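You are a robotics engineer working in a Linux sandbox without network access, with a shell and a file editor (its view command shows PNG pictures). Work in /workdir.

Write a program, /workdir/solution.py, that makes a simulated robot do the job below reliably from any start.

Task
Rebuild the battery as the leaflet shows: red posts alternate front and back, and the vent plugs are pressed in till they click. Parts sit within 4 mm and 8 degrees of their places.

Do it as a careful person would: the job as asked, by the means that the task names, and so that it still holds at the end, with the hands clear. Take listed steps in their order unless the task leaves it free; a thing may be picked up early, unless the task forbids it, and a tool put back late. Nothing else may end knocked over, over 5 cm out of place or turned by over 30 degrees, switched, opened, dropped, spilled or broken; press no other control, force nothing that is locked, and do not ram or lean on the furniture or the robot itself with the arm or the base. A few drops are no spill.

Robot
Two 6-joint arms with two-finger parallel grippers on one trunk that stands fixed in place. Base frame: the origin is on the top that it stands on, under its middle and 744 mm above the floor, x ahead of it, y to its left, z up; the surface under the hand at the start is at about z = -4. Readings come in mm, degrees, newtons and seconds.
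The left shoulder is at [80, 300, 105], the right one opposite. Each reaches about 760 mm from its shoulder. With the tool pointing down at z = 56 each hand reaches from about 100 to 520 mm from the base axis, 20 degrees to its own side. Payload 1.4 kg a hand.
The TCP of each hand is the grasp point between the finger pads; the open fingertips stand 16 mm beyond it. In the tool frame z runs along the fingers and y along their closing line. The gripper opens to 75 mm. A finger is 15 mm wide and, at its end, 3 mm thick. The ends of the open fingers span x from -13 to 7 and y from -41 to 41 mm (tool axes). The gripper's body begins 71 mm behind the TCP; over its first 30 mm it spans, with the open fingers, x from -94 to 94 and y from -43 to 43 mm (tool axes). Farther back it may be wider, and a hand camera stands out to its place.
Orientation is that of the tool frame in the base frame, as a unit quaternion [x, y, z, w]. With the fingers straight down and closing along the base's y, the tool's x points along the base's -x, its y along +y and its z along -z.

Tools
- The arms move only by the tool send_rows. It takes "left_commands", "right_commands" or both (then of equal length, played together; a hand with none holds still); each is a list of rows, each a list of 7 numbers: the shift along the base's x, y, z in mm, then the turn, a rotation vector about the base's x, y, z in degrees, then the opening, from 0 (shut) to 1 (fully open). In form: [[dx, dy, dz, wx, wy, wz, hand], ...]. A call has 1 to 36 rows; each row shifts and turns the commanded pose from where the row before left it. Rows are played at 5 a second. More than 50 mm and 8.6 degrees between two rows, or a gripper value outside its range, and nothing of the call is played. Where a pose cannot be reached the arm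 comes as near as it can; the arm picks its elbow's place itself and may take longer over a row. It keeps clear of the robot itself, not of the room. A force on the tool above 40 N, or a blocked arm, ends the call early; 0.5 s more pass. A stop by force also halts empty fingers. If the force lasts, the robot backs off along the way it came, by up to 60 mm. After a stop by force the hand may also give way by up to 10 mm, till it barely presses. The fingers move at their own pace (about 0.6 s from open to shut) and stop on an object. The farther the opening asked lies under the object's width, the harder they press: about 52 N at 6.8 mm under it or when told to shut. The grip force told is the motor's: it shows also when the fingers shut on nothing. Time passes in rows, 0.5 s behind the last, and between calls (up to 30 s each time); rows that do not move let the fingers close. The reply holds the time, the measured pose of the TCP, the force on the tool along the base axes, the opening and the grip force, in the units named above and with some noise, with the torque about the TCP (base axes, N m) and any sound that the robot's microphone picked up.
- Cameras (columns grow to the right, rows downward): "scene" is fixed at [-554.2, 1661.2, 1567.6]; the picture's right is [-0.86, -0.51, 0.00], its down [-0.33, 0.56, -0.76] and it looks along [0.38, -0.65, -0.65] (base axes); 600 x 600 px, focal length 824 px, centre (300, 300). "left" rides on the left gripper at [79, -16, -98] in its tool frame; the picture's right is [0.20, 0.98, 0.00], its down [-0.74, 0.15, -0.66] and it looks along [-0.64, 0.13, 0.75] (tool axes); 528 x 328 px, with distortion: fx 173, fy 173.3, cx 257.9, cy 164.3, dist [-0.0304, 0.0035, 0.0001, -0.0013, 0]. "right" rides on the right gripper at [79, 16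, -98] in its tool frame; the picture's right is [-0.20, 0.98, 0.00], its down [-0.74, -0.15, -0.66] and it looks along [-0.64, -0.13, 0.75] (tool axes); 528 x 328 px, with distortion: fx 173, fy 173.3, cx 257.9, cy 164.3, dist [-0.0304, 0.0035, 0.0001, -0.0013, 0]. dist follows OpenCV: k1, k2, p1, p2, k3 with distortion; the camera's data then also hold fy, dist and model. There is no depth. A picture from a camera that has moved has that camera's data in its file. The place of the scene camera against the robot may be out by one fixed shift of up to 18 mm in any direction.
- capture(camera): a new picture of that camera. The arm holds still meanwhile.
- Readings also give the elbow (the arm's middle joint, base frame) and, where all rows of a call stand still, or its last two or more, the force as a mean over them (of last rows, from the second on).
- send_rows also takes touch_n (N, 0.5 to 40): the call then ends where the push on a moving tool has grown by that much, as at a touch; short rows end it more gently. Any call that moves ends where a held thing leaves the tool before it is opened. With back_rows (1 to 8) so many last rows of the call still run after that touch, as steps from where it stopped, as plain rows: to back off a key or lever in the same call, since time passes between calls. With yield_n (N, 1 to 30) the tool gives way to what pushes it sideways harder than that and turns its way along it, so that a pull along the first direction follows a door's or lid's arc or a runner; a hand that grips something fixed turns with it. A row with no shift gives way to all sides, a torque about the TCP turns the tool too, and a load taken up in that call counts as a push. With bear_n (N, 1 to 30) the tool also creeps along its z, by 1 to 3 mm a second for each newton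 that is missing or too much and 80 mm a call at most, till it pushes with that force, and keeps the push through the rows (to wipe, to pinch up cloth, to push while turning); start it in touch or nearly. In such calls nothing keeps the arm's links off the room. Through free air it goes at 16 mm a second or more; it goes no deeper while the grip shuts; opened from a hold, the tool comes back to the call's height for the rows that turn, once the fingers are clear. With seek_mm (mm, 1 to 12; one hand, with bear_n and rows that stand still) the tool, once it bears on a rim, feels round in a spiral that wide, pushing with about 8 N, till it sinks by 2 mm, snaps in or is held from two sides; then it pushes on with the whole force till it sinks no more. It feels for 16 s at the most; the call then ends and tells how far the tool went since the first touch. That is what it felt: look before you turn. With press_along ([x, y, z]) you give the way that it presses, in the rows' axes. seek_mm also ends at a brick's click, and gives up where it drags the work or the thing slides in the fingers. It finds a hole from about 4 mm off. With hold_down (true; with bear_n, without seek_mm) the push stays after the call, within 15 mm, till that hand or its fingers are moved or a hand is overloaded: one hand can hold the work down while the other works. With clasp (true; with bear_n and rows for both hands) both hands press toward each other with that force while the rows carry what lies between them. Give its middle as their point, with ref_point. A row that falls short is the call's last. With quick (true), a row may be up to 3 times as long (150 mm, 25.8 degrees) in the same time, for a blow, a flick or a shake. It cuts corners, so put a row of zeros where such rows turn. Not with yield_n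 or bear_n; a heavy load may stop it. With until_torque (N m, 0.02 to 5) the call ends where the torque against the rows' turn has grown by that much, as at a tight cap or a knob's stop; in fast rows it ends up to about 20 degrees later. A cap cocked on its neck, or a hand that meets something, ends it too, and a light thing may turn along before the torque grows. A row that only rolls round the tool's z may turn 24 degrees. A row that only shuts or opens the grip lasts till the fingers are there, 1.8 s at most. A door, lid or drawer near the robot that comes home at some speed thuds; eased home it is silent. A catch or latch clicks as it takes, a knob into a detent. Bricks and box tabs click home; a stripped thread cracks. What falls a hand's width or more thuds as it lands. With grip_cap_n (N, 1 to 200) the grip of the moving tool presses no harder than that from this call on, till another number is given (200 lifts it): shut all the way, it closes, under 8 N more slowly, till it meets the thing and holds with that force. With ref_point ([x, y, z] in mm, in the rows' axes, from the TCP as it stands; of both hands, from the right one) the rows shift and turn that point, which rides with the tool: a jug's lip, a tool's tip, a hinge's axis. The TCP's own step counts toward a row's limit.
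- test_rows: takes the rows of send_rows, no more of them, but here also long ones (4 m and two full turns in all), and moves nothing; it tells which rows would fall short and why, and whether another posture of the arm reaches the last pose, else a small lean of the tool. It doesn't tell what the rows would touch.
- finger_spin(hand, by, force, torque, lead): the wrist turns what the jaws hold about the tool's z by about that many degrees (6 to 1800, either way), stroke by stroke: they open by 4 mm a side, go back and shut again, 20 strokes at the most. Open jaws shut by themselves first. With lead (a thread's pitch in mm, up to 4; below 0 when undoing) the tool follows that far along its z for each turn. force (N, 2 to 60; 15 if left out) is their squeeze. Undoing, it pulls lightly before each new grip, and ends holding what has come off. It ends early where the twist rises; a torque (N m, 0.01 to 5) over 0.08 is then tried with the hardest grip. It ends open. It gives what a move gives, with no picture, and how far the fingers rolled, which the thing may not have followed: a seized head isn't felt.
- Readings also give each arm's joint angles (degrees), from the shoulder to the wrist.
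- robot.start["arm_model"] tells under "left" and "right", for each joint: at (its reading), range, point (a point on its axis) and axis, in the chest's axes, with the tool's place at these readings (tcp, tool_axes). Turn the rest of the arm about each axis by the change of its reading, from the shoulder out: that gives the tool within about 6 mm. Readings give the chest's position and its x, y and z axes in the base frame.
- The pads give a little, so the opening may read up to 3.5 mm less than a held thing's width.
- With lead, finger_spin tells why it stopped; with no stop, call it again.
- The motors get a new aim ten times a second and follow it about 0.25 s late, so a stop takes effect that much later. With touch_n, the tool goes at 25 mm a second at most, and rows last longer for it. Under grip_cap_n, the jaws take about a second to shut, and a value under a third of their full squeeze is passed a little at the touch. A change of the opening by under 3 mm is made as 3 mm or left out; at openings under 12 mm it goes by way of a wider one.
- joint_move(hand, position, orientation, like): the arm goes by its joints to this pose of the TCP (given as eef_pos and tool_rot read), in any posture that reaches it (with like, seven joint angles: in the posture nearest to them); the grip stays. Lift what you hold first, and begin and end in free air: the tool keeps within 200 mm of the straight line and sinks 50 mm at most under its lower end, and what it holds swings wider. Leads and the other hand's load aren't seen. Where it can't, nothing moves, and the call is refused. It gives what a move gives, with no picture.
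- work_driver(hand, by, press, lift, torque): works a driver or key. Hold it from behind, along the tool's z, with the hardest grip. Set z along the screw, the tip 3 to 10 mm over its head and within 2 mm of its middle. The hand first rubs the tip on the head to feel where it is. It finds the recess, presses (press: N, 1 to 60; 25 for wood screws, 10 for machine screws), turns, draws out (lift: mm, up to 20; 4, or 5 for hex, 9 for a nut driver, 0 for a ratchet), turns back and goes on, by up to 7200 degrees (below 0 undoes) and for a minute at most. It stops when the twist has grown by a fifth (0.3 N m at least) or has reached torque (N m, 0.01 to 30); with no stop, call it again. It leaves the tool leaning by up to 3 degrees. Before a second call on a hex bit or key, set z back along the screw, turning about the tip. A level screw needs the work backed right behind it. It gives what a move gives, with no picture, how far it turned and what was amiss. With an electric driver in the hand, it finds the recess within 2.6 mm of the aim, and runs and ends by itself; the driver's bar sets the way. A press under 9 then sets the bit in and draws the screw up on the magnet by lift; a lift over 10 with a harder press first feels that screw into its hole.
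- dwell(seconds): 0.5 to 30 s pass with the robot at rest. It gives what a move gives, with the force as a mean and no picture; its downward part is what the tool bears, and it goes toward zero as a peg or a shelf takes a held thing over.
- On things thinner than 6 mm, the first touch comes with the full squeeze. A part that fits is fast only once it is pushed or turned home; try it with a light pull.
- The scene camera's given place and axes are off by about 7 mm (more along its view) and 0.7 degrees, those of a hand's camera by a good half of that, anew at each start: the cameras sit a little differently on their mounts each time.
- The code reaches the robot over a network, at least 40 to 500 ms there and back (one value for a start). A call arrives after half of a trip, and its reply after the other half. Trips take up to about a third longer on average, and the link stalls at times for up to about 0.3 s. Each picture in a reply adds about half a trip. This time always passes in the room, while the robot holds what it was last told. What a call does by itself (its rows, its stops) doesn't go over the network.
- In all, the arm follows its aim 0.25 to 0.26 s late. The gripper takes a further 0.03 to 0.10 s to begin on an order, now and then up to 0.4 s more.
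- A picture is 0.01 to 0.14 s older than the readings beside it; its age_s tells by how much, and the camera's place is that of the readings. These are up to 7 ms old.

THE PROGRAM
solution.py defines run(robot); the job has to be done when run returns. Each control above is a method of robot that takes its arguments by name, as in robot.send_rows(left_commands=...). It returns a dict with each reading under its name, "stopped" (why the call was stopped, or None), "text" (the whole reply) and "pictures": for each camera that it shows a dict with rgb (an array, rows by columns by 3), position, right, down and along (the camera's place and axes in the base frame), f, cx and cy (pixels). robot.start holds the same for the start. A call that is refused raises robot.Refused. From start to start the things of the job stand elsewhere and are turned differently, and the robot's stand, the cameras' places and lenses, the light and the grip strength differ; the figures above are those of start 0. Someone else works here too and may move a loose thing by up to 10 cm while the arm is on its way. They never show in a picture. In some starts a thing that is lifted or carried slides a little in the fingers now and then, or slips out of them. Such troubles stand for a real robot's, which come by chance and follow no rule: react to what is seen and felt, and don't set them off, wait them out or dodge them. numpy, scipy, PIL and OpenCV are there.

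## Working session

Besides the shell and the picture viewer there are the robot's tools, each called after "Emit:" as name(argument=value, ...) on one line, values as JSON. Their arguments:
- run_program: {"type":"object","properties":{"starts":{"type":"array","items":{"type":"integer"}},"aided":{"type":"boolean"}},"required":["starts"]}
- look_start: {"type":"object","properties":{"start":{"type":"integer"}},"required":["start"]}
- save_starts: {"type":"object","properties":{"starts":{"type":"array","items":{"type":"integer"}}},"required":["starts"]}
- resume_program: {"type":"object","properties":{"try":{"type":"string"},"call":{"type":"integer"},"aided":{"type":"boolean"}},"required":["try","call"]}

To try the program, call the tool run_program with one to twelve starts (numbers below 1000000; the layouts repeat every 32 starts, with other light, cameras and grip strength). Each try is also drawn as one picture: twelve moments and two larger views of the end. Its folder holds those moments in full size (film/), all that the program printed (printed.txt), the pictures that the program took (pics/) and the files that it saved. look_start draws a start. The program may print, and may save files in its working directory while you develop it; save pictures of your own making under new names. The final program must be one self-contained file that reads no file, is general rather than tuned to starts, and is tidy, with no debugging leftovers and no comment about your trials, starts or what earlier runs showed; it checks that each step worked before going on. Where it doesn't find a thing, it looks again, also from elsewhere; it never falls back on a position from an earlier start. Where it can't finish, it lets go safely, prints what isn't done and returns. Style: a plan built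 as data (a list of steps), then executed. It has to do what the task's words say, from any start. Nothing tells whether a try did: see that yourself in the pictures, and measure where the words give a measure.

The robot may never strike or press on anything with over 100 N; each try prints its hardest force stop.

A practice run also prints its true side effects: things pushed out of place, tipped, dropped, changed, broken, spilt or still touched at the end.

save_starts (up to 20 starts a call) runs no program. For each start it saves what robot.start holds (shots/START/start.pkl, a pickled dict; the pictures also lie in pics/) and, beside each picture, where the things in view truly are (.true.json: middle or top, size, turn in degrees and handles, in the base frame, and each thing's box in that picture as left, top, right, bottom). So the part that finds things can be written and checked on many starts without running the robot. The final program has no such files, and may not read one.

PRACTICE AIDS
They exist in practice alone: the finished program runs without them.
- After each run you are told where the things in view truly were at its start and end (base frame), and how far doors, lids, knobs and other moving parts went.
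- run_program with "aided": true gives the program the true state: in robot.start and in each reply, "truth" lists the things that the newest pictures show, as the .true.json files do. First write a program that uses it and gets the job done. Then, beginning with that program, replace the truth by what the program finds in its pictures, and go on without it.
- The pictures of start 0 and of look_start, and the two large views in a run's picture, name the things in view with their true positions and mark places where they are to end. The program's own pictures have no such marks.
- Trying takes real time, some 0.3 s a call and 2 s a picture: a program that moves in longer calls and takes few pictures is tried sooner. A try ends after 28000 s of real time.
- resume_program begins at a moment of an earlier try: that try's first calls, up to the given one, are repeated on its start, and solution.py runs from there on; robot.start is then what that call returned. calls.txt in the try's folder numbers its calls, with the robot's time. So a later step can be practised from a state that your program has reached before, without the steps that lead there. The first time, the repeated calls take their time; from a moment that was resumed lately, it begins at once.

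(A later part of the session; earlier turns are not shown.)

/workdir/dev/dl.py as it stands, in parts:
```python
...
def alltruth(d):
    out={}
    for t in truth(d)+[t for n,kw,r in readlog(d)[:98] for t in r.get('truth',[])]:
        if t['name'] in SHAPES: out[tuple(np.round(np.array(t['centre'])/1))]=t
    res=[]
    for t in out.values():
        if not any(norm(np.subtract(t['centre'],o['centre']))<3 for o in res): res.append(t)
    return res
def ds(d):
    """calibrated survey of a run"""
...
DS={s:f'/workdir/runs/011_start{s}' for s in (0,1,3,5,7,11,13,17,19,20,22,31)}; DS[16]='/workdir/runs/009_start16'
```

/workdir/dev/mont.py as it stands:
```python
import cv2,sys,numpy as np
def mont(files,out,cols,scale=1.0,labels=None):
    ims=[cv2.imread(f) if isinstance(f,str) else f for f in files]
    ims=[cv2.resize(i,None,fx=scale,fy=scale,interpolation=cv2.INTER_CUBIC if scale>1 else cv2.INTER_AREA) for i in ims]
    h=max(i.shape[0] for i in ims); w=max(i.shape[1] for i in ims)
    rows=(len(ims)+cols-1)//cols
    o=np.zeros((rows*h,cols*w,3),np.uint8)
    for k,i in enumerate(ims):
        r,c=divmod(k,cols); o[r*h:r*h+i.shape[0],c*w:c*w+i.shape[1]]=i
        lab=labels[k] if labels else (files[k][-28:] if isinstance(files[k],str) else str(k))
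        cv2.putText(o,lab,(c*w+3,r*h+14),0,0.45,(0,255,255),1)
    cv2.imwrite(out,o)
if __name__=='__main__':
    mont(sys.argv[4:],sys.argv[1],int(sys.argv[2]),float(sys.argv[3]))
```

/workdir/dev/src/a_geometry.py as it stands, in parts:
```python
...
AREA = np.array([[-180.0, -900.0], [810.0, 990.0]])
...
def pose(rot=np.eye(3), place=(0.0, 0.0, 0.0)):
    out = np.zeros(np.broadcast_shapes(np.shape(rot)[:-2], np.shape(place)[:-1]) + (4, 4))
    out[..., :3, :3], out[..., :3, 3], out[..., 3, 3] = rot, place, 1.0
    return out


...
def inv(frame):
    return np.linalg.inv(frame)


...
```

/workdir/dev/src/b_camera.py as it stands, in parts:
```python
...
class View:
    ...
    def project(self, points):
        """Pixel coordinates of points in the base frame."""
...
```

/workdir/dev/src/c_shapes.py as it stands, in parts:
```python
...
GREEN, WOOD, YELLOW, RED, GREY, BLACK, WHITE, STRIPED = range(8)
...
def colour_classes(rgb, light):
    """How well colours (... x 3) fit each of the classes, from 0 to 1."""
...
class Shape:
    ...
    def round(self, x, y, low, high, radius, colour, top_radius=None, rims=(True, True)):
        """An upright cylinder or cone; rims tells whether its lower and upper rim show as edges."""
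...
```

```bash
cd /workdir/dev; cat src/c_shapes.py src/d_arm.py
```

```text
# --------------------------------------------------------------------------------------------------
# Colours and the shapes of the parts
# --------------------------------------------------------------------------------------------------

GREEN, WOOD, YELLOW, RED, GREY, BLACK, WHITE, STRIPED = range(8)
BENCH_TINT = np.array([-0.23, 0.0, -0.17])


def ramp(value, low, high):
    return np.clip((value - low) / (high - low), 0.0, 1.0)


def bench_light(rgb):
    """Log colour that a grey as bright as the bench has in this picture; None if little bench shows."""
    logs = np.log(cv2.blur(rgb, (3, 3))[::3, ::3].astype(np.float32) + 6.0).reshape(-1, 3)
    red, blue = logs[:, 0] - logs[:, 1], logs[:, 2] - logs[:, 1]
    green = (red < -0.1) & (blue < -0.05) & (red + blue < -0.27) & (red + blue > -0.6) & (logs[:, 1] > 3.9)
    return np.median(logs[green], axis=0) - BENCH_TINT if green.sum() > 400 else None


def colour_classes(rgb, light):
    """How well colours (... x 3) fit each of the classes, from 0 to 1."""
    logs = np.log(rgb.astype(np.float32) + 6.0) - light.astype(np.float32)
    level = logs[..., 1]
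    red, blue = logs[..., 0] - level, logs[..., 2] - level
    lit = ramp(level, -1.9, -1.4)
    green = ramp(-red - 0.7 * blue, 0.13, 0.25) * ramp(-red, 0.06, 0.14) * ramp(blue, -0.5, -0.35) * lit
    yellow = ramp(-blue - 1.3 * np.maximum(red, 0.05), 0.2, 0.4) * lit
    reddish = ramp(red + 0.55 * np.minimum(blue, 0.0), 0.18, 0.42) * ramp(level + red, -1.5, -1.0)
    wood = ramp(red - blue, 0.28, 0.45) * ramp(red, 0.06, 0.16) * (1 - yellow) * (1 - reddish) * lit
    dull = (1 - green) * (1 - wood) * (1 - yellow) * (1 - reddish) * ramp(red - blue, -0.4, -0.22)
    grey = dull * ramp(blue, -0.2, -0.1)
    black, white = ramp(-level, 0.75, 1.15), ramp(level, 0.25, 0.45)
    return np.stack([green, wood, yellow, reddish, grey * ramp(level, -1.5, -1.0), dull * black,
                     dull * white * ramp(red - blue, 0.0, 0.05), dull * lit], -1)


class Shape:
    """A rigid thing made of boxes and round pieces, with the edges and colours that show in pictures."""

    def __init__(self, spacing):
        self.spacing = spacing
        self.solids = np.zeros((0, 12, 4))
        self.edges = np.zeros((0, 14))
        self.rounds = np.zeros((0, 5))
        self.skin = np.zeros((0, 7))

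    def _steps(self, low, high, spacing=None):
        count = max(1, round(abs(high - low) / (spacing or self.spacing)))
        return low + (np.arange(count) + 0.5) * (high - low) / count

    def _add(self, table, *columns):
        count = max(len(np.atleast_2d(column)) for column in columns)
        rows = np.hstack([np.broadcast_to(c, (count, np.atleast_2d(c).shape[1])) for c in columns])
        setattr(self, table, np.vstack([getattr(self, table), rows]))

    def _spokes(self, radius):
        angles = self._steps(0.0, 2 * np.pi, min(self.spacing / radius, 0.6))
        return np.column_stack([np.cos(angles), np.sin(angles), 0 * angles])

    def line(self, start, end, face, beyond, colour, darker=0):
        """An edge of a face; darker is 1 where it is darker beyond the edge, -1 where it is lighter."""
        start, along = np.array(start, float), np.subtract(end, start)
        self._add("edges", start + self._steps(0.0, norm(along))[:, None] * unit(along), unit(along), face, beyond,
                  colour, darker)

    def circle(self, centre, radius, colour, face=UP, hole=False):
        spokes = self._spokes(radius)
        self._add("edges", centre + radius * spokes, np.cross(UP, spokes), face, -spokes if hole else spokes,
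                  colour, int(hole))
        if hole:
            self.skin = self.skin[norm(self.skin[:, :3] - centre) > radius + 0.5]

    def box(self, low, high, colours, edges=True):
        """A box; colours is one colour, or those of the faces across x, y and z."""
        ends, colours, axes = np.array([low, high], float), np.broadcast_to(colours, 3), np.eye(3)
        planes = np.column_stack([np.vstack([-axes, axes]), np.concatenate([-ends[0], ends[1]])])
        self.solids = np.vstack([self.solids, [np.tile(planes, (2, 1))]])
        for a, b, c in ((0, 1, 2), (1, 2, 0), (2, 0, 1)):
            for i in (0, 1):
                face = (2 * i - 1) * axes[a]
                u, v = np.meshgrid(*(self._steps(*ends[:, k], 1.5 * self.spacing) for k in (b, c)))
                self._add("skin", ends[i, a] * axes[a] + u.reshape(-1, 1) * axes[b] + v.reshape(-1, 1) * axes[c],
                          face, colours[a])
                for j in (0, 1) if edges else ():
                    corner = ends[i, a] * axes[a] + ends[j, b] * axes[b]
                    self.line(corner + ends[0, c] * axes[c], corner + ends[1, c] * axes[c], face,
                              (2 * j - 1) * axes[b], max(colours[a], colours[b]))

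    def round(self, x, y, low, high, radius, colour, top_radius=None, rims=(True, True)):
        """An upright cylinder or cone; rims tells whether its lower and upper rim show as edges."""
        top_radius = radius if top_radius is None else top_radius
        slope = (radius - top_radius) / (high - low)
        sides = unit(turn(2, np.arange(10) * 36.0)[..., 0] + slope * UP)
        planes = np.column_stack([sides, sides @ [x, y, low] + 0.97 * radius * norm(sides[:, :2])])
        self.solids = np.vstack([self.solids, [np.vstack([planes, [0, 0, -1, -low], [0, 0, 1, high]])]])
        spokes = self._spokes(radius)
        for z in self._steps(low, high, 0.7 * self.spacing):
            self._add("rounds", [x, y, z], radius - slope * (z - low), colour)
        for z in self._steps(low, high):
            self._add("skin", [x, y, z] + (radius - slope * (z - low)) * spokes[::2], spokes[::2], colour)
        for z, size, face, shows in ((low, radius, -UP, rims[0]), (high, top_radius, UP, rims[1])):
            self._add("skin", [x, y, z] + 0.8 * size * spokes[::2], face, colour)
            if shows:
                self.circle(np.array([x, y, z]), size, colour, face)

    def finish(self):
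        """Drops the skin that lies inside the thing and notes its extent."""
        lifted = self.skin[:, :3] + 0.5 * self.skin[:, 3:6]
        self.skin = self.skin[self.distance(lifted) > 0.0]
        points = np.vstack([self.skin[:, :3], self.edges[:, :3]])
        self.low, self.high, self.radius = points.min(0), points.max(0), norm(points).max()
        return self

    def distance(self, points):
        """A lower bound of how far points (n x 3, in the thing's axes) lie outside it."""
        return (points @ self.solids[:, :, :3].transpose(0, 2, 1) - self.solids[:, None, :, 3]).max(2).min(0)

    def hides(self, eye, points):
        """Which points cannot be seen from the eye because of this thing (all in its own axes)."""
        normals, offsets = self.solids[:, :, :3], self.solids[:, :, 3] - 0.4
        rate = (points - eye).astype(np.float32) @ normals.transpose(1, 2, 0).astype(np.float32)
        crossing = (offsets - normals @ eye).T[:, None, :].astype(np.float32) / np.where(rate == 0, 1e-9, rate)
        enter = np.where(rate < 0, crossing, 0.0).max(0)
        return (enter < np.minimum(np.where(rate >= 0, crossing, 1.0).min(0), 1.0)).any(1)

    def outline(self, eye):
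        """Edge points that face the eye: places, tangents, outward directions, colours, darker flags."""
        edges, rounds = self.edges, self.rounds
        sight = unit(eye - edges[:, :3])
        first, second = np.sum(sight * edges[:, 6:9], 1), np.sum(sight * edges[:, 9:12], 1)
        outward = (first[:, None] * edges[:, 9:12] * (first > 0)[:, None]
                   + np.where(first > 0, 0.0, second)[:, None] * edges[:, 6:9])
        shown = (first > 0.08) | ((second > 0.08) & (edges[:, 13] == 0))
        flat = (eye - rounds[:, :3]) * [1, 1, 0]
        near = np.minimum(rounds[:, 3] / np.maximum(norm(flat), 1e-6), 1.0)[:, None]
        side = np.sqrt(1 - near ** 2) * np.cross(UP, unit(flat))
        spokes = np.vstack([near * unit(flat) + side, near * unit(flat) - side])
        rounds = np.vstack([rounds, rounds])
        return (np.vstack([edges[shown, :3], rounds[:, :3] + rounds[:, 3:4] * spokes]),
                np.vstack([edges[shown, 3:6], np.broadcast_to(UP, spokes.shape)]),
                np.vstack([outward[shown], spokes]),
                np.concatenate([edges[shown, 12], rounds[:, 4]]).astype(int),
                np.concatenate([edges[shown, 13], np.zeros(len(rounds))]))



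PITCH, POST_OFFSET, CASE_HEIGHT = 29.0, 25.0, 90.0
CELLS = (np.arange(6) - 2.5) * PITCH


def pack_shape():
    """A plate pack standing on end, its red post toward +y."""
    shape = Shape(5.0)
    shape.box((-11.5, -36.5, -54.0), (11.5, 36.5, 15.0), (GREY, STRIPED, STRIPED), edges=False)
    shape.box((-10.3, -37.8, -54.8), (10.3, 37.8, 17.0), STRIPED)
    for y, colour in ((POST_OFFSET, RED), (-POST_OFFSET, GREY)):
        shape.box((-11.4, y - 7.0, 15.5), (11.4, y + 7.0, 22.3), colour)
        shape.round(0.0, y, 22.3, 52.5, 4.45, GREY, rims=(colour == RED, False))
        shape.round(0.0, y, 52.5, 55.0, 4.45, colour, 2.7, rims=(colour == RED, True))
    return shape.finish()


def lid_shape():
    shape = Shape(6.0)
    shape.box((-93.0, -46.5, -12.0), (93.0, 46.5, 2.0), GREY)
    for x in CELLS:
        shape.round(x, 0.0, 2.0, 12.0, 8.5, GREY)
        shape.circle(np.array([x, 0.0, 12.0]), 5.7, GREY, hole=True)
        for y in (-POST_OFFSET, POST_OFFSET):
            shape.circle(np.array([x, y, 2.0]), 5.8, GREY, hole=True)
    return shape.finish()


def link_shape():
    shape = Shape(2.5)
    shape.box((-9.0, -5.7, -5.2), (9.0, 5.7, 5.2), GREY, edges=False)
    for side in (-1.0, 1.0):
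        shape.round(side * PITCH / 2, 0.0, -5.5, 5.5, 8.0, GREY)
        for face in (-1.0, 1.0):
            shape.line((-9.0, 5.7 * side, 5.2 * face), (9.0, 5.7 * side, 5.2 * face), face * UP, (0, side, 0), GREY)
            shape.circle(np.array([side * PITCH / 2, 0.0, 5.5 * face]), 5.35, GREY, face * UP, hole=True)
    return shape.finish()


def plug_shape():
    shape = Shape(2.0)
    shape.round(0.0, 0.0, -1.3, 9.7, 8.9, YELLOW)
    shape.round(0.0, 0.0, -8.0, -1.3, 5.7, YELLOW, rims=(False, False))
    shape.round(0.0, 0.0, -10.5, -8.0, 4.6, YELLOW, 5.7, rims=(True, False))
    return shape.finish()


def cover_shape():
    shape = Shape(2.0)
    shape.round(0.0, 0.0, -10.5, 10.5, 8.9, RED)
    shape.circle(np.array([0.0, 0.0, -10.5]), 5.3, RED, -UP, hole=True)
    return shape.finish()


def case_shape():
    """The case, with its origin in the middle of its rim, cell 1 toward -x and the label toward -y."""
    shape = Shape(8.0)
    shape.box((-89.0, -43.0, -CASE_HEIGHT), (89.0, 43.0, 0.0), BLACK)
    for side in (-1.0, 1.0):
        for x in CELLS:
            shape.line((x + 13.0 * side, -39.0, 0.0), (x + 13.0 * side, 39.0, 0.0), UP, (-side, 0, 0), STRIPED, 1)
            shape.line((x - 13.0, 39.2 * side, 0.0), (x + 13.0, 39.2 * side, 0.0), UP, (0, -side, 0), STRIPED, 1)
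        shape.line((52.0 * side, -43.0, -62.0), (52.0 * side, -43.0, -23.3), (0, -1, 0), (side, 0, 0), YELLOW, 1)
        height = -42.7 + 19.4 * side
        shape.line((-52.0, -43.0, height), (52.0, -43.0, height), (0, -1, 0), side * UP, YELLOW, 1)
    x, y, z = shape.skin[:, :3].T
    shape.skin[(np.abs(x) < 52.0) & (y < -42.0) & (np.abs(z + 42.7) < 19.4), 6] = YELLOW
    return shape.finish()


PACK, LID, LINK, PLUG, COVER, CASE = pack_shape(), lid_shape(), link_shape(), plug_shape(), cover_shape(), case_shape()


# --------------------------------------------------------------------------------------------------
# The arms
# --------------------------------------------------------------------------------------------------

# Cross sections of a finger from its tip to its root: z, x of its back, x of its front, thickness.
FINGER = np.array([[14.0, -6.0, 6.5, 2.5], [-15.0, -35.0, 7.5, 7.0], [-39.0, -60.0, 7.5, 17.0],
                   [-54.0, -95.0, 7.5, 23.5], [-72.0, -95.0, 8.0, 23.5]])


def finger_corners(opening):
    """The corners of both fingers' cross sections in tool axes (2 x sections x 4 x 3)."""
    return np.array([[[(x, side * (opening / 2 + y), z) for x in (back, front) for y in (0.0, thickness)]
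                      for z, back, front, thickness in FINGER] for side in (-1.0, 1.0)])


def link_balls(hand, joints):
    """Centres of balls of LINK_RADIUS that cover the arm from its shoulder to its wrist."""
    points, axes, _ = arm_chain(hand, joints)
    shoulder, elbow, knuckle, wrist = (points[..., k, None, :] for k in (1, 2, 3, 4))
    crook = elbow + 55.0 * unit(np.cross(knuckle - elbow, axes[..., 1, None, :]))
    shares = np.linspace(0.0, 1.0, 8)[:, None]
    return np.concatenate([shoulder + shares * (elbow - shoulder), crook + shares * (knuckle - crook),
                           (knuckle + wrist) / 2, wrist, wrist + 48.0 * axes[..., 4, None, :]], -2)


LINK_RADIUS = 48.0


class Arm:
    """One arm with its camera. Paths are lists of joint readings, one for each row."""

    def __init__(self, robot, hand):
        self.robot, self.hand = robot, hand
        self.calibration = Calibration(hand, robot.start)
        self.opening, self.load = FULL_OPENING, 0.0
        self.light = np.log([110.0, 110.0, 110.0])
        self.note(robot.start)
        self.aim, self.command = self.joints, forward(hand, self.joints)

    def note(self, reply):
        hand = self.hand
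        told = pose(Rotation.from_quat(reply[hand + "_tool_rot"]).as_matrix(), reply[hand + "_eef_pos"])
        self.joints, self.width = inverse(hand, told), reply[hand + "_grip_width"]

    def tool_at(self, joints):
        return self.calibration.true_tool(joints, self.load)

    @property
    def tool(self):
        return self.tool_at(self.joints)

    def joints_for(self, tool):
        return self.calibration.reading_for(tool, self.load)

    def rows_along(self, path):
        commands = forward(self.hand, path)
        steps = difference(commands, np.concatenate([[self.command], commands[:-1]]))
        self.aim, self.command = path[-1], commands[-1]
        return np.column_stack([steps, np.full(len(steps), self.opening / FULL_OPENING)]).tolist()

    def play(self, path, **options):
        return play_together({self: np.asarray(path)}, **options)


def play_together(paths, **options):
    """Takes the arms along their paths; returns the last reply."""
    robot, length = next(iter(paths)).robot, len(next(iter(paths.values())))
    for first in range(0, length, 36):
        rows = {arm.hand + "_commands": arm.rows_along(path[first:first + 36]) for arm, path in paths.items()}
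        reply = robot.send_rows(**rows, **options)
        for arm in paths:
            arm.note(reply)
        if reply["stopped"]:
            break
    return reply


def joint_line(start, end, stride=40.0):
    """Joint readings from start (left out) to end, in steps of at most stride mm at the tool."""
    shares = np.linspace(0.0, 1.0, 41)
    tools = forward("left", start + shares[:, None] * (end - start))
    steps = difference(tools[1:], tools[:-1])
    way = np.cumsum(np.append(0.0, np.maximum(norm(steps[:, :3]), 5.8 * norm(steps[:, 3:])) + 1e-6))
    marks = np.linspace(0.0, way[-1], int(way[-1] / stride) + 2)[1:]
    return start + np.interp(marks, way, shares)[:, None] * (end - start)


def mask_robot(view, tool, opening, balls):
    """Marks the pixels of the view that its own gripper, or an arm's balls, may cover."""
    height, width = view.clear.shape
    rays = view.rays(np.mgrid[1.5:width:4, 1.5:height:4].T.reshape(-1, 2))
    centres = balls - view.pose[:3, 3]
    covered = (rays @ centres.T > np.sqrt(np.maximum(norm(centres) ** 2 - LINK_RADIUS ** 2, 1.0))).any(1)
    covered = cv2.resize(covered.reshape(-1, len(range(2, width, 4))).astype(np.uint8), (width, height))
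    body = np.array([(x, y, z) for x in (-95.0, 9.0) for y in (-50.0, 50.0) for z in (-67.0, -130.0)])
    fingers = finger_corners(opening)
    for piece in [body, *np.concatenate([fingers[:, 1:], fingers[:, :-1]], 2).reshape(-1, 8, 3)]:
        pixels = np.round(view.project(apply(tool, piece))).astype(np.int32)
        cv2.fillConvexPoly(covered, cv2.convexHull(pixels), 1)
    view.clear = 1 - cv2.dilate(covered, np.ones((5, 5)))
```

```bash
cd /workdir/dev; cat src/e_fit.py surv.py harness.py dl.py; cat e7.py
```

```text
# --------------------------------------------------------------------------------------------------
# Fitting shapes to pictures
# --------------------------------------------------------------------------------------------------


@dataclass(eq=False)
class Thing:
    shape: Shape
    pose: np.ndarray
    score: float = 0.0
    tries: int = 0

    @property
    def place(self):
        return self.pose[:3, 3]


def in_sight(view, points, things):
    """Which points (base frame) show in the view, given the things that may stand in the way."""
    eye = view.pose[:3, 3]
    shown = sample(view.clear, view.project(points), cv2.INTER_NEAREST) > 0
    sight, depth = unit(points - eye), norm(points - eye)
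    for thing in things:
        centre = thing.place - eye
        along = np.clip(sight @ centre, 0.0, depth)
        near = np.flatnonzero(shown & (norm(sight * along[:, None] - centre) < thing.shape.radius + 1.0))
        if len(near):
            local = apply(inv(thing.pose), np.vstack([eye, points[near]]))
            shown[near] = ~thing.shape.hides(local[0], local[1:])
    return shown


def edge_clues(view, thing, others, spread, limit):
    """For the thing's visible edge points: how they move across the edge (px) with its pose, and the
    offsets and strengths of the likeliest edges that the picture shows near each."""
    points, tangents, outward, colours, darker = thing.shape.outline(apply(inv(thing.pose), [view.pose[:3, 3]])[0])
    rot = thing.pose[:3, :3]
    points = apply(thing.pose, points)
    pick = np.flatnonzero(in_sight(view, points, [thing, *others]))
    pick = pick[np.unique(np.linspace(0, len(pick) - 1, min(limit, len(pick))).astype(int))]
    if len(pick) < 4:
        return None
    points, colours, darker = points[pick], colours[pick], darker[pick]
    steps = np.stack([0 * points, tangents[pick] @ rot.T, unit(outward[pick]) @ rot.T, *(0 * points + a for a in np.eye(3))])
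    moved = view.project(points + 0.1 * steps)
    pixels, moved = moved[0], 10.0 * (moved[1:] - moved[0])
    along = unit(moved[0])
    across = along[:, ::-1] * [1, -1]
    across *= np.where(np.sum(across * moved[1], 1) < 0, -1, 1)[:, None]
    by_shift = np.sum(moved[2:] * across, 2).T
    slopes = np.hstack([by_shift, np.radians(np.cross(points - thing.place, by_shift))])

    reach = np.clip(2.5 * np.percentile(norm(slopes @ spread), 85), 2.0, 24.0) + 2.0
    pitch = 0.5 if reach < 9.0 else 1.0
    offsets = np.arange(-round(reach / pitch), round(reach / pitch) + 1) * pitch
    lines = pixels[:, None] + offsets[:, None] * across[:, None]
    profile = np.mean([sample(view.rgb, lines + side * along[:, None]) for side in (-0.8, 0.0, 0.8)], 0, np.float32)
    change = ndimage.gaussian_filter1d(profile, 0.55 / pitch, axis=1, order=1, mode="nearest") / pitch
    lighter = change.mean(2)
    steepness = np.sqrt(lighter ** 2 + 1.5 * np.sum((change - lighter[..., None]) ** 2, 2))
    before, here, after = steepness[:, :-2], steepness[:, 1:-1], steepness[:, 2:]
    peak = (here > before) & (here >= after) & (sample(view.clear, lines[:, 1:-1], cv2.INTER_NEAREST) > 0)
    row, column = np.nonzero(peak)
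    inside = profile[row, np.maximum(column + 1 - round(1.5 / pitch), 0)]
    match = colour_classes(inside, view.light)[np.arange(len(row)), colours[row]]
    contrast = (here[peak] / (1.5 + 0.03 * profile[row, column + 1].mean(1))) ** 2
    strength = np.zeros_like(here)
    strength[peak] = (contrast / (1.0 + contrast) * (0.25 + 0.75 * match)
                      * np.where(darker[row] * lighter[row, column + 1] > 0, 0.3, 1.0))
    places = offsets[1:-1] + pitch * np.clip(0.5 * (before - after) / np.minimum(before + after - 2 * here, -1e-6), -1, 1)
    best = np.argsort(-strength * (1.0 - 0.3 * np.abs(places) / reach), axis=1)[:, :5]
    weight = np.minimum(norm(moved[0]) / norm(by_shift), 1.0)
    return slopes, np.take_along_axis(places, best, 1), np.take_along_axis(strength, best, 1), weight


def fit(thing, views, spread, others=(), limit=450):
    """The thing moved to where its edges best meet those in the views, with the share that does as score.

    spread holds the standard deviations of its pose: six in base axes, or the columns of a matrix."""
    spread = np.diag(spread) if np.ndim(spread) == 1 else spread
    found, state = Thing(thing.shape, thing.pose), np.zeros(spread.shape[1])
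    chance = np.random.default_rng(0)
    for share, draws in ((1.0, 500), (0.3, 100), (0.0, 1)):
        clues = [edge_clues(view, found, others, share * spread, max(60, limit // len(views))) for view in views]
        if not any(clues):
            return Thing(thing.shape, thing.pose)
        slopes, places, strengths, weights = (np.concatenate(c).astype(np.float32) for c in zip(*filter(None, clues)))
        slopes = slopes @ spread.astype(np.float32)
        places, strengths = (places + (slopes @ state)[:, None]).T[:, None].astype(np.float32), strengths.T[:, None]
        weights *= min(1.0, 60.0 / weights.sum())

        def agreement(states, blur):
            misses = places - (states @ slopes.T).astype(np.float32)
            return strengths * np.exp(np.maximum(-0.5 * (misses / np.float32(blur)) ** 2, -30.0))

        def merit(states, blur):
            return agreement(states, blur).max(0) @ weights - 0.3 * np.sum(states ** 2, 1)

        blur = float(np.clip(0.45 * share * np.median(norm(slopes)), 0.8, 3.0))
        states = state + share * chance.normal(size=(draws, len(state))) * np.linspace(0, 1.7, draws)[:, None] ** 0.5
        states = states[np.argsort(-merit(states, blur))[:10]]
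        for blur in np.geomspace(blur, 0.6, 9):
            votes = agreement(states, blur)
            aims = np.sum(votes ** 2 * places, 0) / (np.sum(votes ** 2, 0) + 1e-12)
            pulls = (votes.max(0) * weights / blur ** 2)[:, None, :] * slopes.T
            states = np.linalg.solve(pulls @ slopes + 0.6 * np.eye(len(state)), pulls @ aims[..., None])[..., 0]
        state = states[np.argmax(merit(states, 0.8))]
        found = Thing(thing.shape, nudged(thing.pose, spread @ state),
                      float(agreement(state[None], 0.9).max(0)[0] @ weights / weights.sum()))
    return found


def colour_match(thing, views, others=()):
    """The share of the thing's visible skin that has the right colour, each colour weighing alike."""
    skin = thing.shape.skin
    points, normals = apply(thing.pose, skin[:, :3]), skin[:, 3:6] @ thing.pose[:3, :3].T
    colours, right, seen = skin[:, 6].astype(int), np.zeros(8), np.zeros(8)
    for view in views:
        facing = np.sum(unit(view.pose[:3, 3] - points) * normals, 1)
        pick = np.flatnonzero(facing > 0.15)
        pick = pick[in_sight(view, points[pick], [thing, *others])]
        classes = colour_classes(sample(view.rgb, view.project(points[pick])), view.light)
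        right += np.bincount(colours[pick], facing[pick] * classes[np.arange(len(pick)), colours[pick]], 8)
        seen += np.bincount(colours[pick], facing[pick], 8)
    return float(np.sum(right / np.sqrt(seen + 1e-6)) / max(np.sqrt(seen).sum(), 1.0))

SURVEY = np.array([[yaw, -25, 95, 86, 25, -110] for yaw in np.linspace(68, -90, 8)]
                  + [[yaw, 15, 55, 84, 25, -110] for yaw in np.linspace(-68, 48, 6)]
                  + [[25, 5, 75, 86, 0, -65], [-5, 12, 70, 80, -12, -25], [-32, 0, 80, 86, 12, 15], [15, 5, 76, 86, 8, 55]]
                  + [[yaw, 15, 55, 84, -25, 110] for yaw in np.linspace(68, -48, 6)]
                  + [[yaw, -25, 95, 86, -25, 110] for yaw in np.linspace(-68, 90, 8)], float)
def go(arms,q):
    ends={a:q+np.array([16*SIDE[a.hand],0,0,0,0,0]) for a in arms}
    ps={a:joint_line(a.aim,ends[a],42) for a in arms}; n=max(map(len,ps.values()))+1
    return play_together({a:np.vstack([p,np.tile(p[-1],(n-len(p),1))]) for a,p in ps.items()})
def survey(robot,arms):
    vs=[]; go(arms,np.array([0,0,70,80,0,0.]))
    for q in SURVEY:
        r=go(arms,q)
        if r['stopped']: print('STOP',r['stopped'])
        for a in arms: vs.append(View(a.hand,robot.capture(camera=a.hand)['pictures'][a.hand],a.calibration,0.))
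    return vs


import pickle, time
np.set_printoptions(precision=2, suppress=True, linewidth=220)
class Logged:
    def __init__(s, robot):
        s.r=robot; s.start=robot.start; s.Refused=robot.Refused; s.f=open('log.pkl','wb'); s.n=0; s.put('start',{},robot.start); s.clock=0
    def put(s,name,kw,r):
        r=dict(r); r['pictures']={c:{k:v for k,v in p.items() if k!='rgb'} for c,p in r.get('pictures',{}).items()}
        pickle.dump((name,kw,r),s.f); s.f.flush()
    def __getattr__(s,name):
        def call(**kw):
            r=getattr(s.r,name)(**kw); s.n+=1; s.put(name,kw,r); s.clock=r.get('clock',s.clock); return r
        return call
import os; os.environ['OPENBLAS_NUM_THREADS']='1'
import glob,pickle,json,re,time,sys,os
for _f in sorted(glob.glob('/workdir/dev/src/*.py')): exec(compile(open(_f).read(),_f,'exec'))
from mont import mont
np.set_printoptions(precision=2,suppress=True,linewidth=220)
def startof(d):
    s=int(re.search(r'start(\d+)',d).group(1)); return pickle.load(open(f'/workdir/shots/{s}/start.pkl','rb'))
def loadp(d):
    st=startof(d); cal={h:Calibration(h,st) for h in SIDE}; out=[]
    for f in sorted(glob.glob(d+'/pics/*.png'),key=lambda f:int(f.split('/')[-1].split('_')[0])):
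        h=f[:-4].split('_')[-1]
        if h=='scene': continue
        p=json.load(open(f[:-3]+'json')); p['rgb']=cv2.imread(f)[...,::-1].copy()
        v=View(h,p,cal[h],0.); v.file=f; out.append(v)
    return out,cal
def truth(d):
    s=int(re.search(r'start(\d+)',d).group(1))%32; return json.load(open(f'/workdir/shots/{s}/pics/000_scene.true.json'))['things']
def loadc(d):
    vs,cal=loadp(d); Ps,err,P=pickle.load(open(d+'/cal.pkl','rb'))
    for h in SIDE: cal[h].errors=err[h]
    for v in vs: v.pose=cal[v.hand].true_tool(v.joints)@cal[v.hand].mount
    for v,p in zip(vs,Ps): v.pose=p
    return vs,cal
def crop(rgb,x0,y0,x1,y1,s,gamma=1.0,grid=10,pts=None):
    im=cv2.resize((255*(rgb[y0:y1,x0:x1,::-1]/255.)**gamma).astype(np.uint8),None,fx=s,fy=s,interpolation=cv2.INTER_CUBIC)
    if grid:
        for x in range(-(-x0//grid)*grid,x1,grid):
            X=int((x-x0+.5)*s); cv2.putText(im,str(x),(X-10,10),0,.35,(0,255,255))
            for y in range(-(-y0//grid)*grid,y1,grid):
                Y=int((y-y0+.5)*s); cv2.circle(im,(X,Y),1,(0,255,255),-1)
                if x-x0<grid: cv2.putText(im,str(y),(0,Y+4),0,.35,(0,255,255))
    if pts is not None:
        for p in pts: cv2.circle(im,(int((p[0]-x0+.5)*s*4-2),int((p[1]-y0+.5)*s*4-2)),4,(255,0,255),-1,cv2.LINE_AA,2)
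    return im
def tri(obs):
    A=np.zeros((3,3));b=np.zeros(3)
    for o,r in obs: P=np.eye(3)-np.outer(r,r);A+=P;b+=P@o
    X=np.linalg.solve(A,b); return X,np.array([norm(np.cross(X-o,r)) for o,r in obs])
def overlay(v,things,size=330,focus=None,pad=12,g=.7):
    pts=[]
    for t in things:
        P=apply(t.pose,t.shape.outline(apply(inv(t.pose),[v.pose[:3,3]])[0])[0]); pts.append(v.project(P[in_sight(v,P,things)]))
    if focus is False: return crop(v.rgb,0,0,528,328,size/528,g,0,np.vstack(pts+[np.zeros((0,2))]))
    f=v.project(apply(things[0].pose,things[0].shape.skin[:,:3])); c=(f.min(0)+f.max(0))/2; r=min(160,int((f.max(0)-f.min(0)).max()/2+pad))
    x0=int(np.clip(c[0]-r,0,528-2*r));y0=int(np.clip(c[1]-r,0,328-2*r))
    return crop(v.rgb,x0,y0,x0+2*r,y0+2*r,size/(2*r),g,0,np.vstack(pts))
def readlog(d):
    f=open(d+'/log.pkl','rb'); out=[]
    while True:
        try: out.append(pickle.load(f))
        except Exception: return out
def told(h,r): return pose(Rotation.from_quat(r[h+'_tool_rot']).as_matrix(),r[h+'_eef_pos'])
def jr(h,r):
    j,s=r[h+'_joint angles'],SIDE[h]; return np.array([-s*j[0],j[1],j[3],j[4],s*(j[5]-90),s*j[6]])
def loadrun(d,most=9999):
    L=readlog(d); st=L[0][2]; cal={h:Calibration(h,st) for h in SIDE}; out=[]; last=dict(st)
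    fs=sorted(glob.glob(d+'/pics/*.png'),key=lambda f:int(f.split('/')[-1].split('_')[0])); fs=[f for f in fs if '/000_' not in f]
    for n,kw,r in L[1:]:
        if n!='capture': last.update(r); continue
        if len(out)>=most: break
        h=kw['camera']; f=fs.pop(0); assert h in f
        p=dict(r['pictures'][h]); p['rgb']=cv2.imread(f)[...,::-1].copy()
        v=View(h,p,cal[h],0.); v.opening=last[h+'_grip_width']; v.file=f; v.all={k:inverse(k,told(k,last)) for k in SIDE}
        if v.light is None: v.light=[o for o in out if o.hand==h][-1].light
        out.append(v)
    return out,cal
def masks(vs,cal):
    for v in vs: mask_robot(v,v.pose@inv(cal[v.hand].mount),v.opening,np.vstack([cal[h].links(v.all[h]) for h in SIDE]))
SHAPES={'lead plate pack':PACK,'battery lid':LID,'lead link':LINK,'vent plug':PLUG,'plus terminal cover':COVER}
NAME={PACK:'pack',LID:'lid',LINK:'link',PLUG:'plug',COVER:'cover',CASE:'case'}
def alltruth(d):
    out={}
    for t in truth(d)+[t for n,kw,r in readlog(d)[:98] for t in r.get('truth',[])]:
        if t['name'] in SHAPES: out[tuple(np.round(np.array(t['centre'])/1))]=t
    res=[]
    for t in out.values():
        if not any(norm(np.subtract(t['centre'],o['centre']))<3 for o in res): res.append(t)
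    return res
def ds(d):
    """calibrated survey of a run"""
    if isinstance(d,int): d=DS[d]
    vs,cal=loadrun(d,64)
    if not os.path.exists(d+'/cal.pkl'):
        masks(vs,cal); t0=time.time(); calibrate(vs,cal); masks(vs,cal); dt=time.time()-t0; A=[];B=[]
        tr=alltruth(d); z0=min(t['foot_top_z'][0] for t in tr if t['tilt']==0)
        for t in tr:
            if t['tilt']>0: continue
            T=pose(turn(2,t['yaw']+180),np.add(t['centre'],[0,0,-z0])); w=near(vs,T[:3,3],12)
            f=fit(Thing(SHAPES[t['name']],T),w,[14,8,2,1,1,3]); f=fit(f,w,[3,3,3,1,1,3])
            if f.score>.6: A.append(f.place);B.append(T[:3,3])
        A=np.array(A);B=np.array(B); a,b=(A-A.mean(0))*[1,1,0],(B-B.mean(0))*[1,1,0]; R=turn(2,np.degrees(np.arctan2(np.cross(a,b)[:,2].sum(),(a*b).sum()))); G=pose(R,(B.mean(0)-R@A.mean(0))*[1,1,0])
        print(d,'%.0fs'%dt,len(adjust.debug[1]),len(tr),len(A),'rms',np.sqrt(((apply(G,A)-B)**2).mean(0)),'G',difference(G,np.eye(4))[[0,1,5]],'zero',cal['left'].errors[9:12].round(1),cal['right'].errors[9:12].round(1),flush=True)
        pickle.dump(([v.pose for v in vs],{h:cal[h].errors for h in SIDE},shift(z=z0)@G),open(d+'/cal.pkl','wb'))
    Ps,err,G=pickle.load(open(d+'/cal.pkl','rb'))
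    for h in SIDE: cal[h].errors=err[h]
    for v,p in zip(vs,Ps): v.pose=p
    masks(vs,cal)
    return vs,cal,G
def near(vs,p,n):
    ok=[v for v in vs if in_sight(v,np.array([p]),[])[0]]
    return sorted(ok,key=lambda v:norm(v.pose[:3,3]-p))[:n]
DS={s:f'/workdir/runs/011_start{s}' for s in (0,1,3,5,7,11,13,17,19,20,22,31)}; DS[16]='/workdir/runs/009_start16'
def run(robot):
    robot=Logged(robot); survey(robot,[Arm(robot,h) for h in SIDE])
```

View /workdir/start0/pics/000_scene.png

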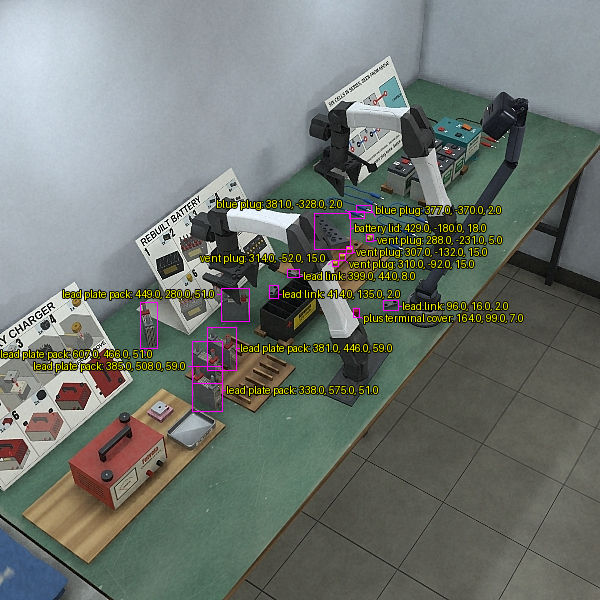

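```bash
cd /workdir/dev; cat mont.py; cat > q1.py <<'E'
from dl import *
vs,cal,G=ds(0)
L=[v for v in vs if v.hand=='left']; R=[v for v in vs if v.hand=='right']
sel=[L[1],L[3],L[10],L[12],L[15],L[19],R[6],R[9],R[16]]
im=np.vstack([np.hstack([v.rgb[...,::-1] for v in sel[i:i+3]]) for i in (0,3,6)])
cv2.imwrite('/workdir/view/a.png',im)
for t in alltruth(DS[0]): print(t['name'],t['centre'],t['yaw'],t['tilt'])
E
python q1.py; ls /workdir /workdir/runs /workdir/shots
```

```text
import cv2,sys,numpy as np
def mont(files,out,cols,scale=1.0,labels=None):
    ims=[cv2.imread(f) if isinstance(f,str) else f for f in files]
    ims=[cv2.resize(i,None,fx=scale,fy=scale,interpolation=cv2.INTER_CUBIC if scale>1 else cv2.INTER_AREA) for i in ims]
    h=max(i.shape[0] for i in ims); w=max(i.shape[1] for i in ims)
    rows=(len(ims)+cols-1)//cols
    o=np.zeros((rows*h,cols*w,3),np.uint8)
    for k,i in enumerate(ims):
        r,c=divmod(k,cols); o[r*h:r*h+i.shape[0],c*w:c*w+i.shape[1]]=i
        lab=labels[k] if labels else (files[k][-28:] if isinstance(files[k],str) else str(k))
        cv2.putText(o,lab,(c*w+3,r*h+14),0,0.45,(0,255,255),1)
    cv2.imwrite(out,o)
if __name__=='__main__':
    mont(sys.argv[4:],sys.argv[1],int(sys.argv[2]),float(sys.argv[3]))
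lead plate pack [338.0, 575.0, 51.0] 81.0 0
lead plate pack [449.0, 280.0, 51.0] -58.0 0
lead plate pack [607.0, 466.0, 51.0] 49.0 0
lead plate pack [385.0, 508.0, 59.0] -93.0 0
lead plate pack [381.0, 446.0, 59.0] -93.0 0
battery lid [429.0, -180.0, 18.0] 149.0 7
lead link [399.0, 44.0, 8.0] 176.0 0
lead link [414.0, 135.0, 2.0] 100.0 0
lead link [96.0, 16.0, 2.0] 57.0 0
plus terminal cover [164.0, 99.0, 7.0] -153.0 0
vent plug [314.0, -52.0, 15.0] 85.0 0
vent plug [310.0, -92.0, 15.0] 85.0 0
vent plug [307.0, -132.0, 15.0] 85.0 0
vent plug [288.0, -231.0, 5.0] 175.0 90
lead plate pack [132.0, 225.0, 51.0] -10.0 0
vent plug [317.0, -12.0, 15.0] 85.0 0
lead link [183.0, 166.0, 2.0] 138.0 0
vent plug [306.0, 94.0, 7.0] -89.0 0
lead link [48.0, -129.0, 2.0] 38.0 0
/workdir:
dev
pics
runs
shots
solution.py
start0
view

/workdir/runs:
002_start1
004_start20
005_start20
006_start2
006_start20
006_start29
007_start22
008_start22
009_start16
010_start16
011_start0
011_start1
011_start11
011_start13
011_start17
011_start19
011_start20
011_start22
011_start3
011_start31
011_start5
011_start7

/workdir/shots:
0
1
10
11
12
13
14
15
16
17
18
19
2
20
21
22
23
24
25
26
27
28
29
3
30
31
4
5
6
7
8
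9
```

View /workdir/view/a.png

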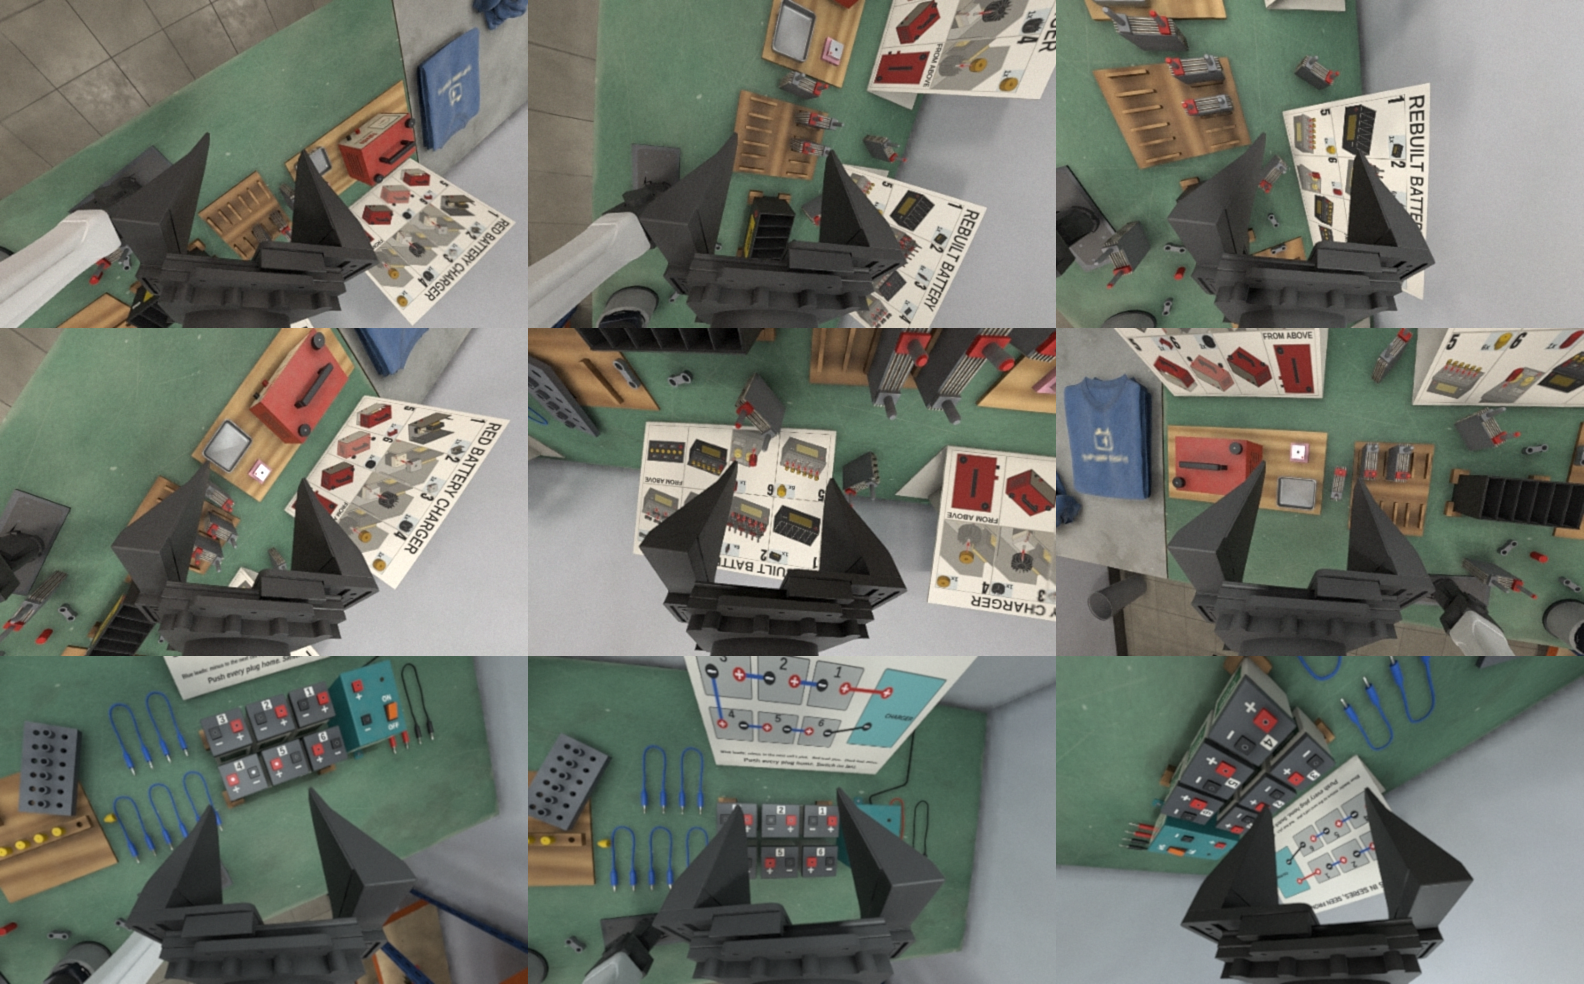

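```bash
cd /workdir/dev; cat > src/f_scene.py <<'E'


# --------------------------------------------------------------------------------------------------
# Finding the parts and the obstacles
# --------------------------------------------------------------------------------------------------


class Votes:
    """For each small cube of space over an area: the share of the views that show each colour there."""

    CELL, LEVELS, REACH = 3.0, 42, 450.0

    def __init__(self, views, area):
        self.corner = np.append(area[0], self.CELL / 2)
        self.size = np.append(np.ceil((area[1] - area[0]) / self.CELL), self.LEVELS).astype(int)
        packed = np.zeros(self.size[::-1], np.uint64)
        for view in views[-85:]:
            self._add(view, packed)
        self.counts = packed[..., None].view(np.uint8)

    def _add(self, view, packed):
        """Adds up to three votes a colour; the eight counts of a cube are the bytes of one number."""
        height, width = view.clear.shape
        lens = np.array([[view.focal[0], 0, width / 2 + 12], [0, view.focal[1], height / 2], [0, 0, 1]])
        camera = lens @ inv(view.pose)[:3]
        u, v = np.meshgrid(np.arange(width + 24.0), np.arange(height))
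        rays = np.stack([u, v, 1 + 0 * u], -1) @ inv(camera[:, :3]).T
        pixels = view.project(view.pose[:3, 3] + rays).astype(np.float32)
        classes = colour_classes(cv2.remap(view.rgb, pixels, None, cv2.INTER_LINEAR), view.light)
        classes[..., STRIPED] = 1.0
        usable = cv2.remap(view.clear, pixels, None, cv2.INTER_NEAREST) * (rays[..., 2] < -0.1)
        ballots = np.ascontiguousarray((3 * classes + 0.5).astype(np.uint8) * usable[..., None]).view(np.float64)
        low, high = (np.clip(self.index(view.pose[:3, 3] + way), 0, self.size) for way in (-self.REACH, self.REACH))
        for level in range(min(self.LEVELS, self.index(view.pose[:3, 3])[2] - 5) if (high > low).all() else 0):
            origin = np.append(self.corner + self.CELL * np.array([low[0], low[1], level]), 1.0)
            packed[level, low[1]:high[1], low[0]:high[0]] += cv2.warpPerspective(
                ballots, np.column_stack([self.CELL * camera[:, :2], camera @ origin]), (high - low)[:2].tolist(),
                flags=cv2.INTER_NEAREST | cv2.WARP_INVERSE_MAP).view(np.uint64)

    def index(self, points):
        return np.round((points - self.corner) / self.CELL).astype(int)
E
cat > q2.py <<'E'
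from dl import *
s=int(sys.argv[1]); vs,cal,G=ds(s)
t=time.time(); V=Votes(vs,AREA); print(time.time()-t)
def sh(l,c): return V.counts[l,...,c]/np.maximum(V.counts[l,...,7],6.)
ims=[]
for l in (1,24,41):
    im=sh(l,GREEN)[...,None]*[0,110,0]+sh(l,WOOD)[...,None]*[30,80,130]+sh(l,YELLOW)[...,None]*[0,255,255]+sh(l,RED)[...,None]*[0,0,255]+sh(l,GREY)[...,None]*[150,110,110]+sh(l,WHITE)[...,None]*[100,145,145]+sh(l,BLACK)[...,None]*[100,0,100]
    ims.append(np.clip(im,0,255).astype(np.uint8).transpose(1,0,2)[::-1,::-1])
ims.append(cv2.applyColorMap((V.counts[1,...,7]*2).astype(np.uint8),cv2.COLORMAP_JET).transpose(1,0,2)[::-1,::-1])
mont([i.copy() for i in ims],'/workdir/view/a.png',2,1.5)
E
python q2.py 0
```

```text
2.802725315093994
```

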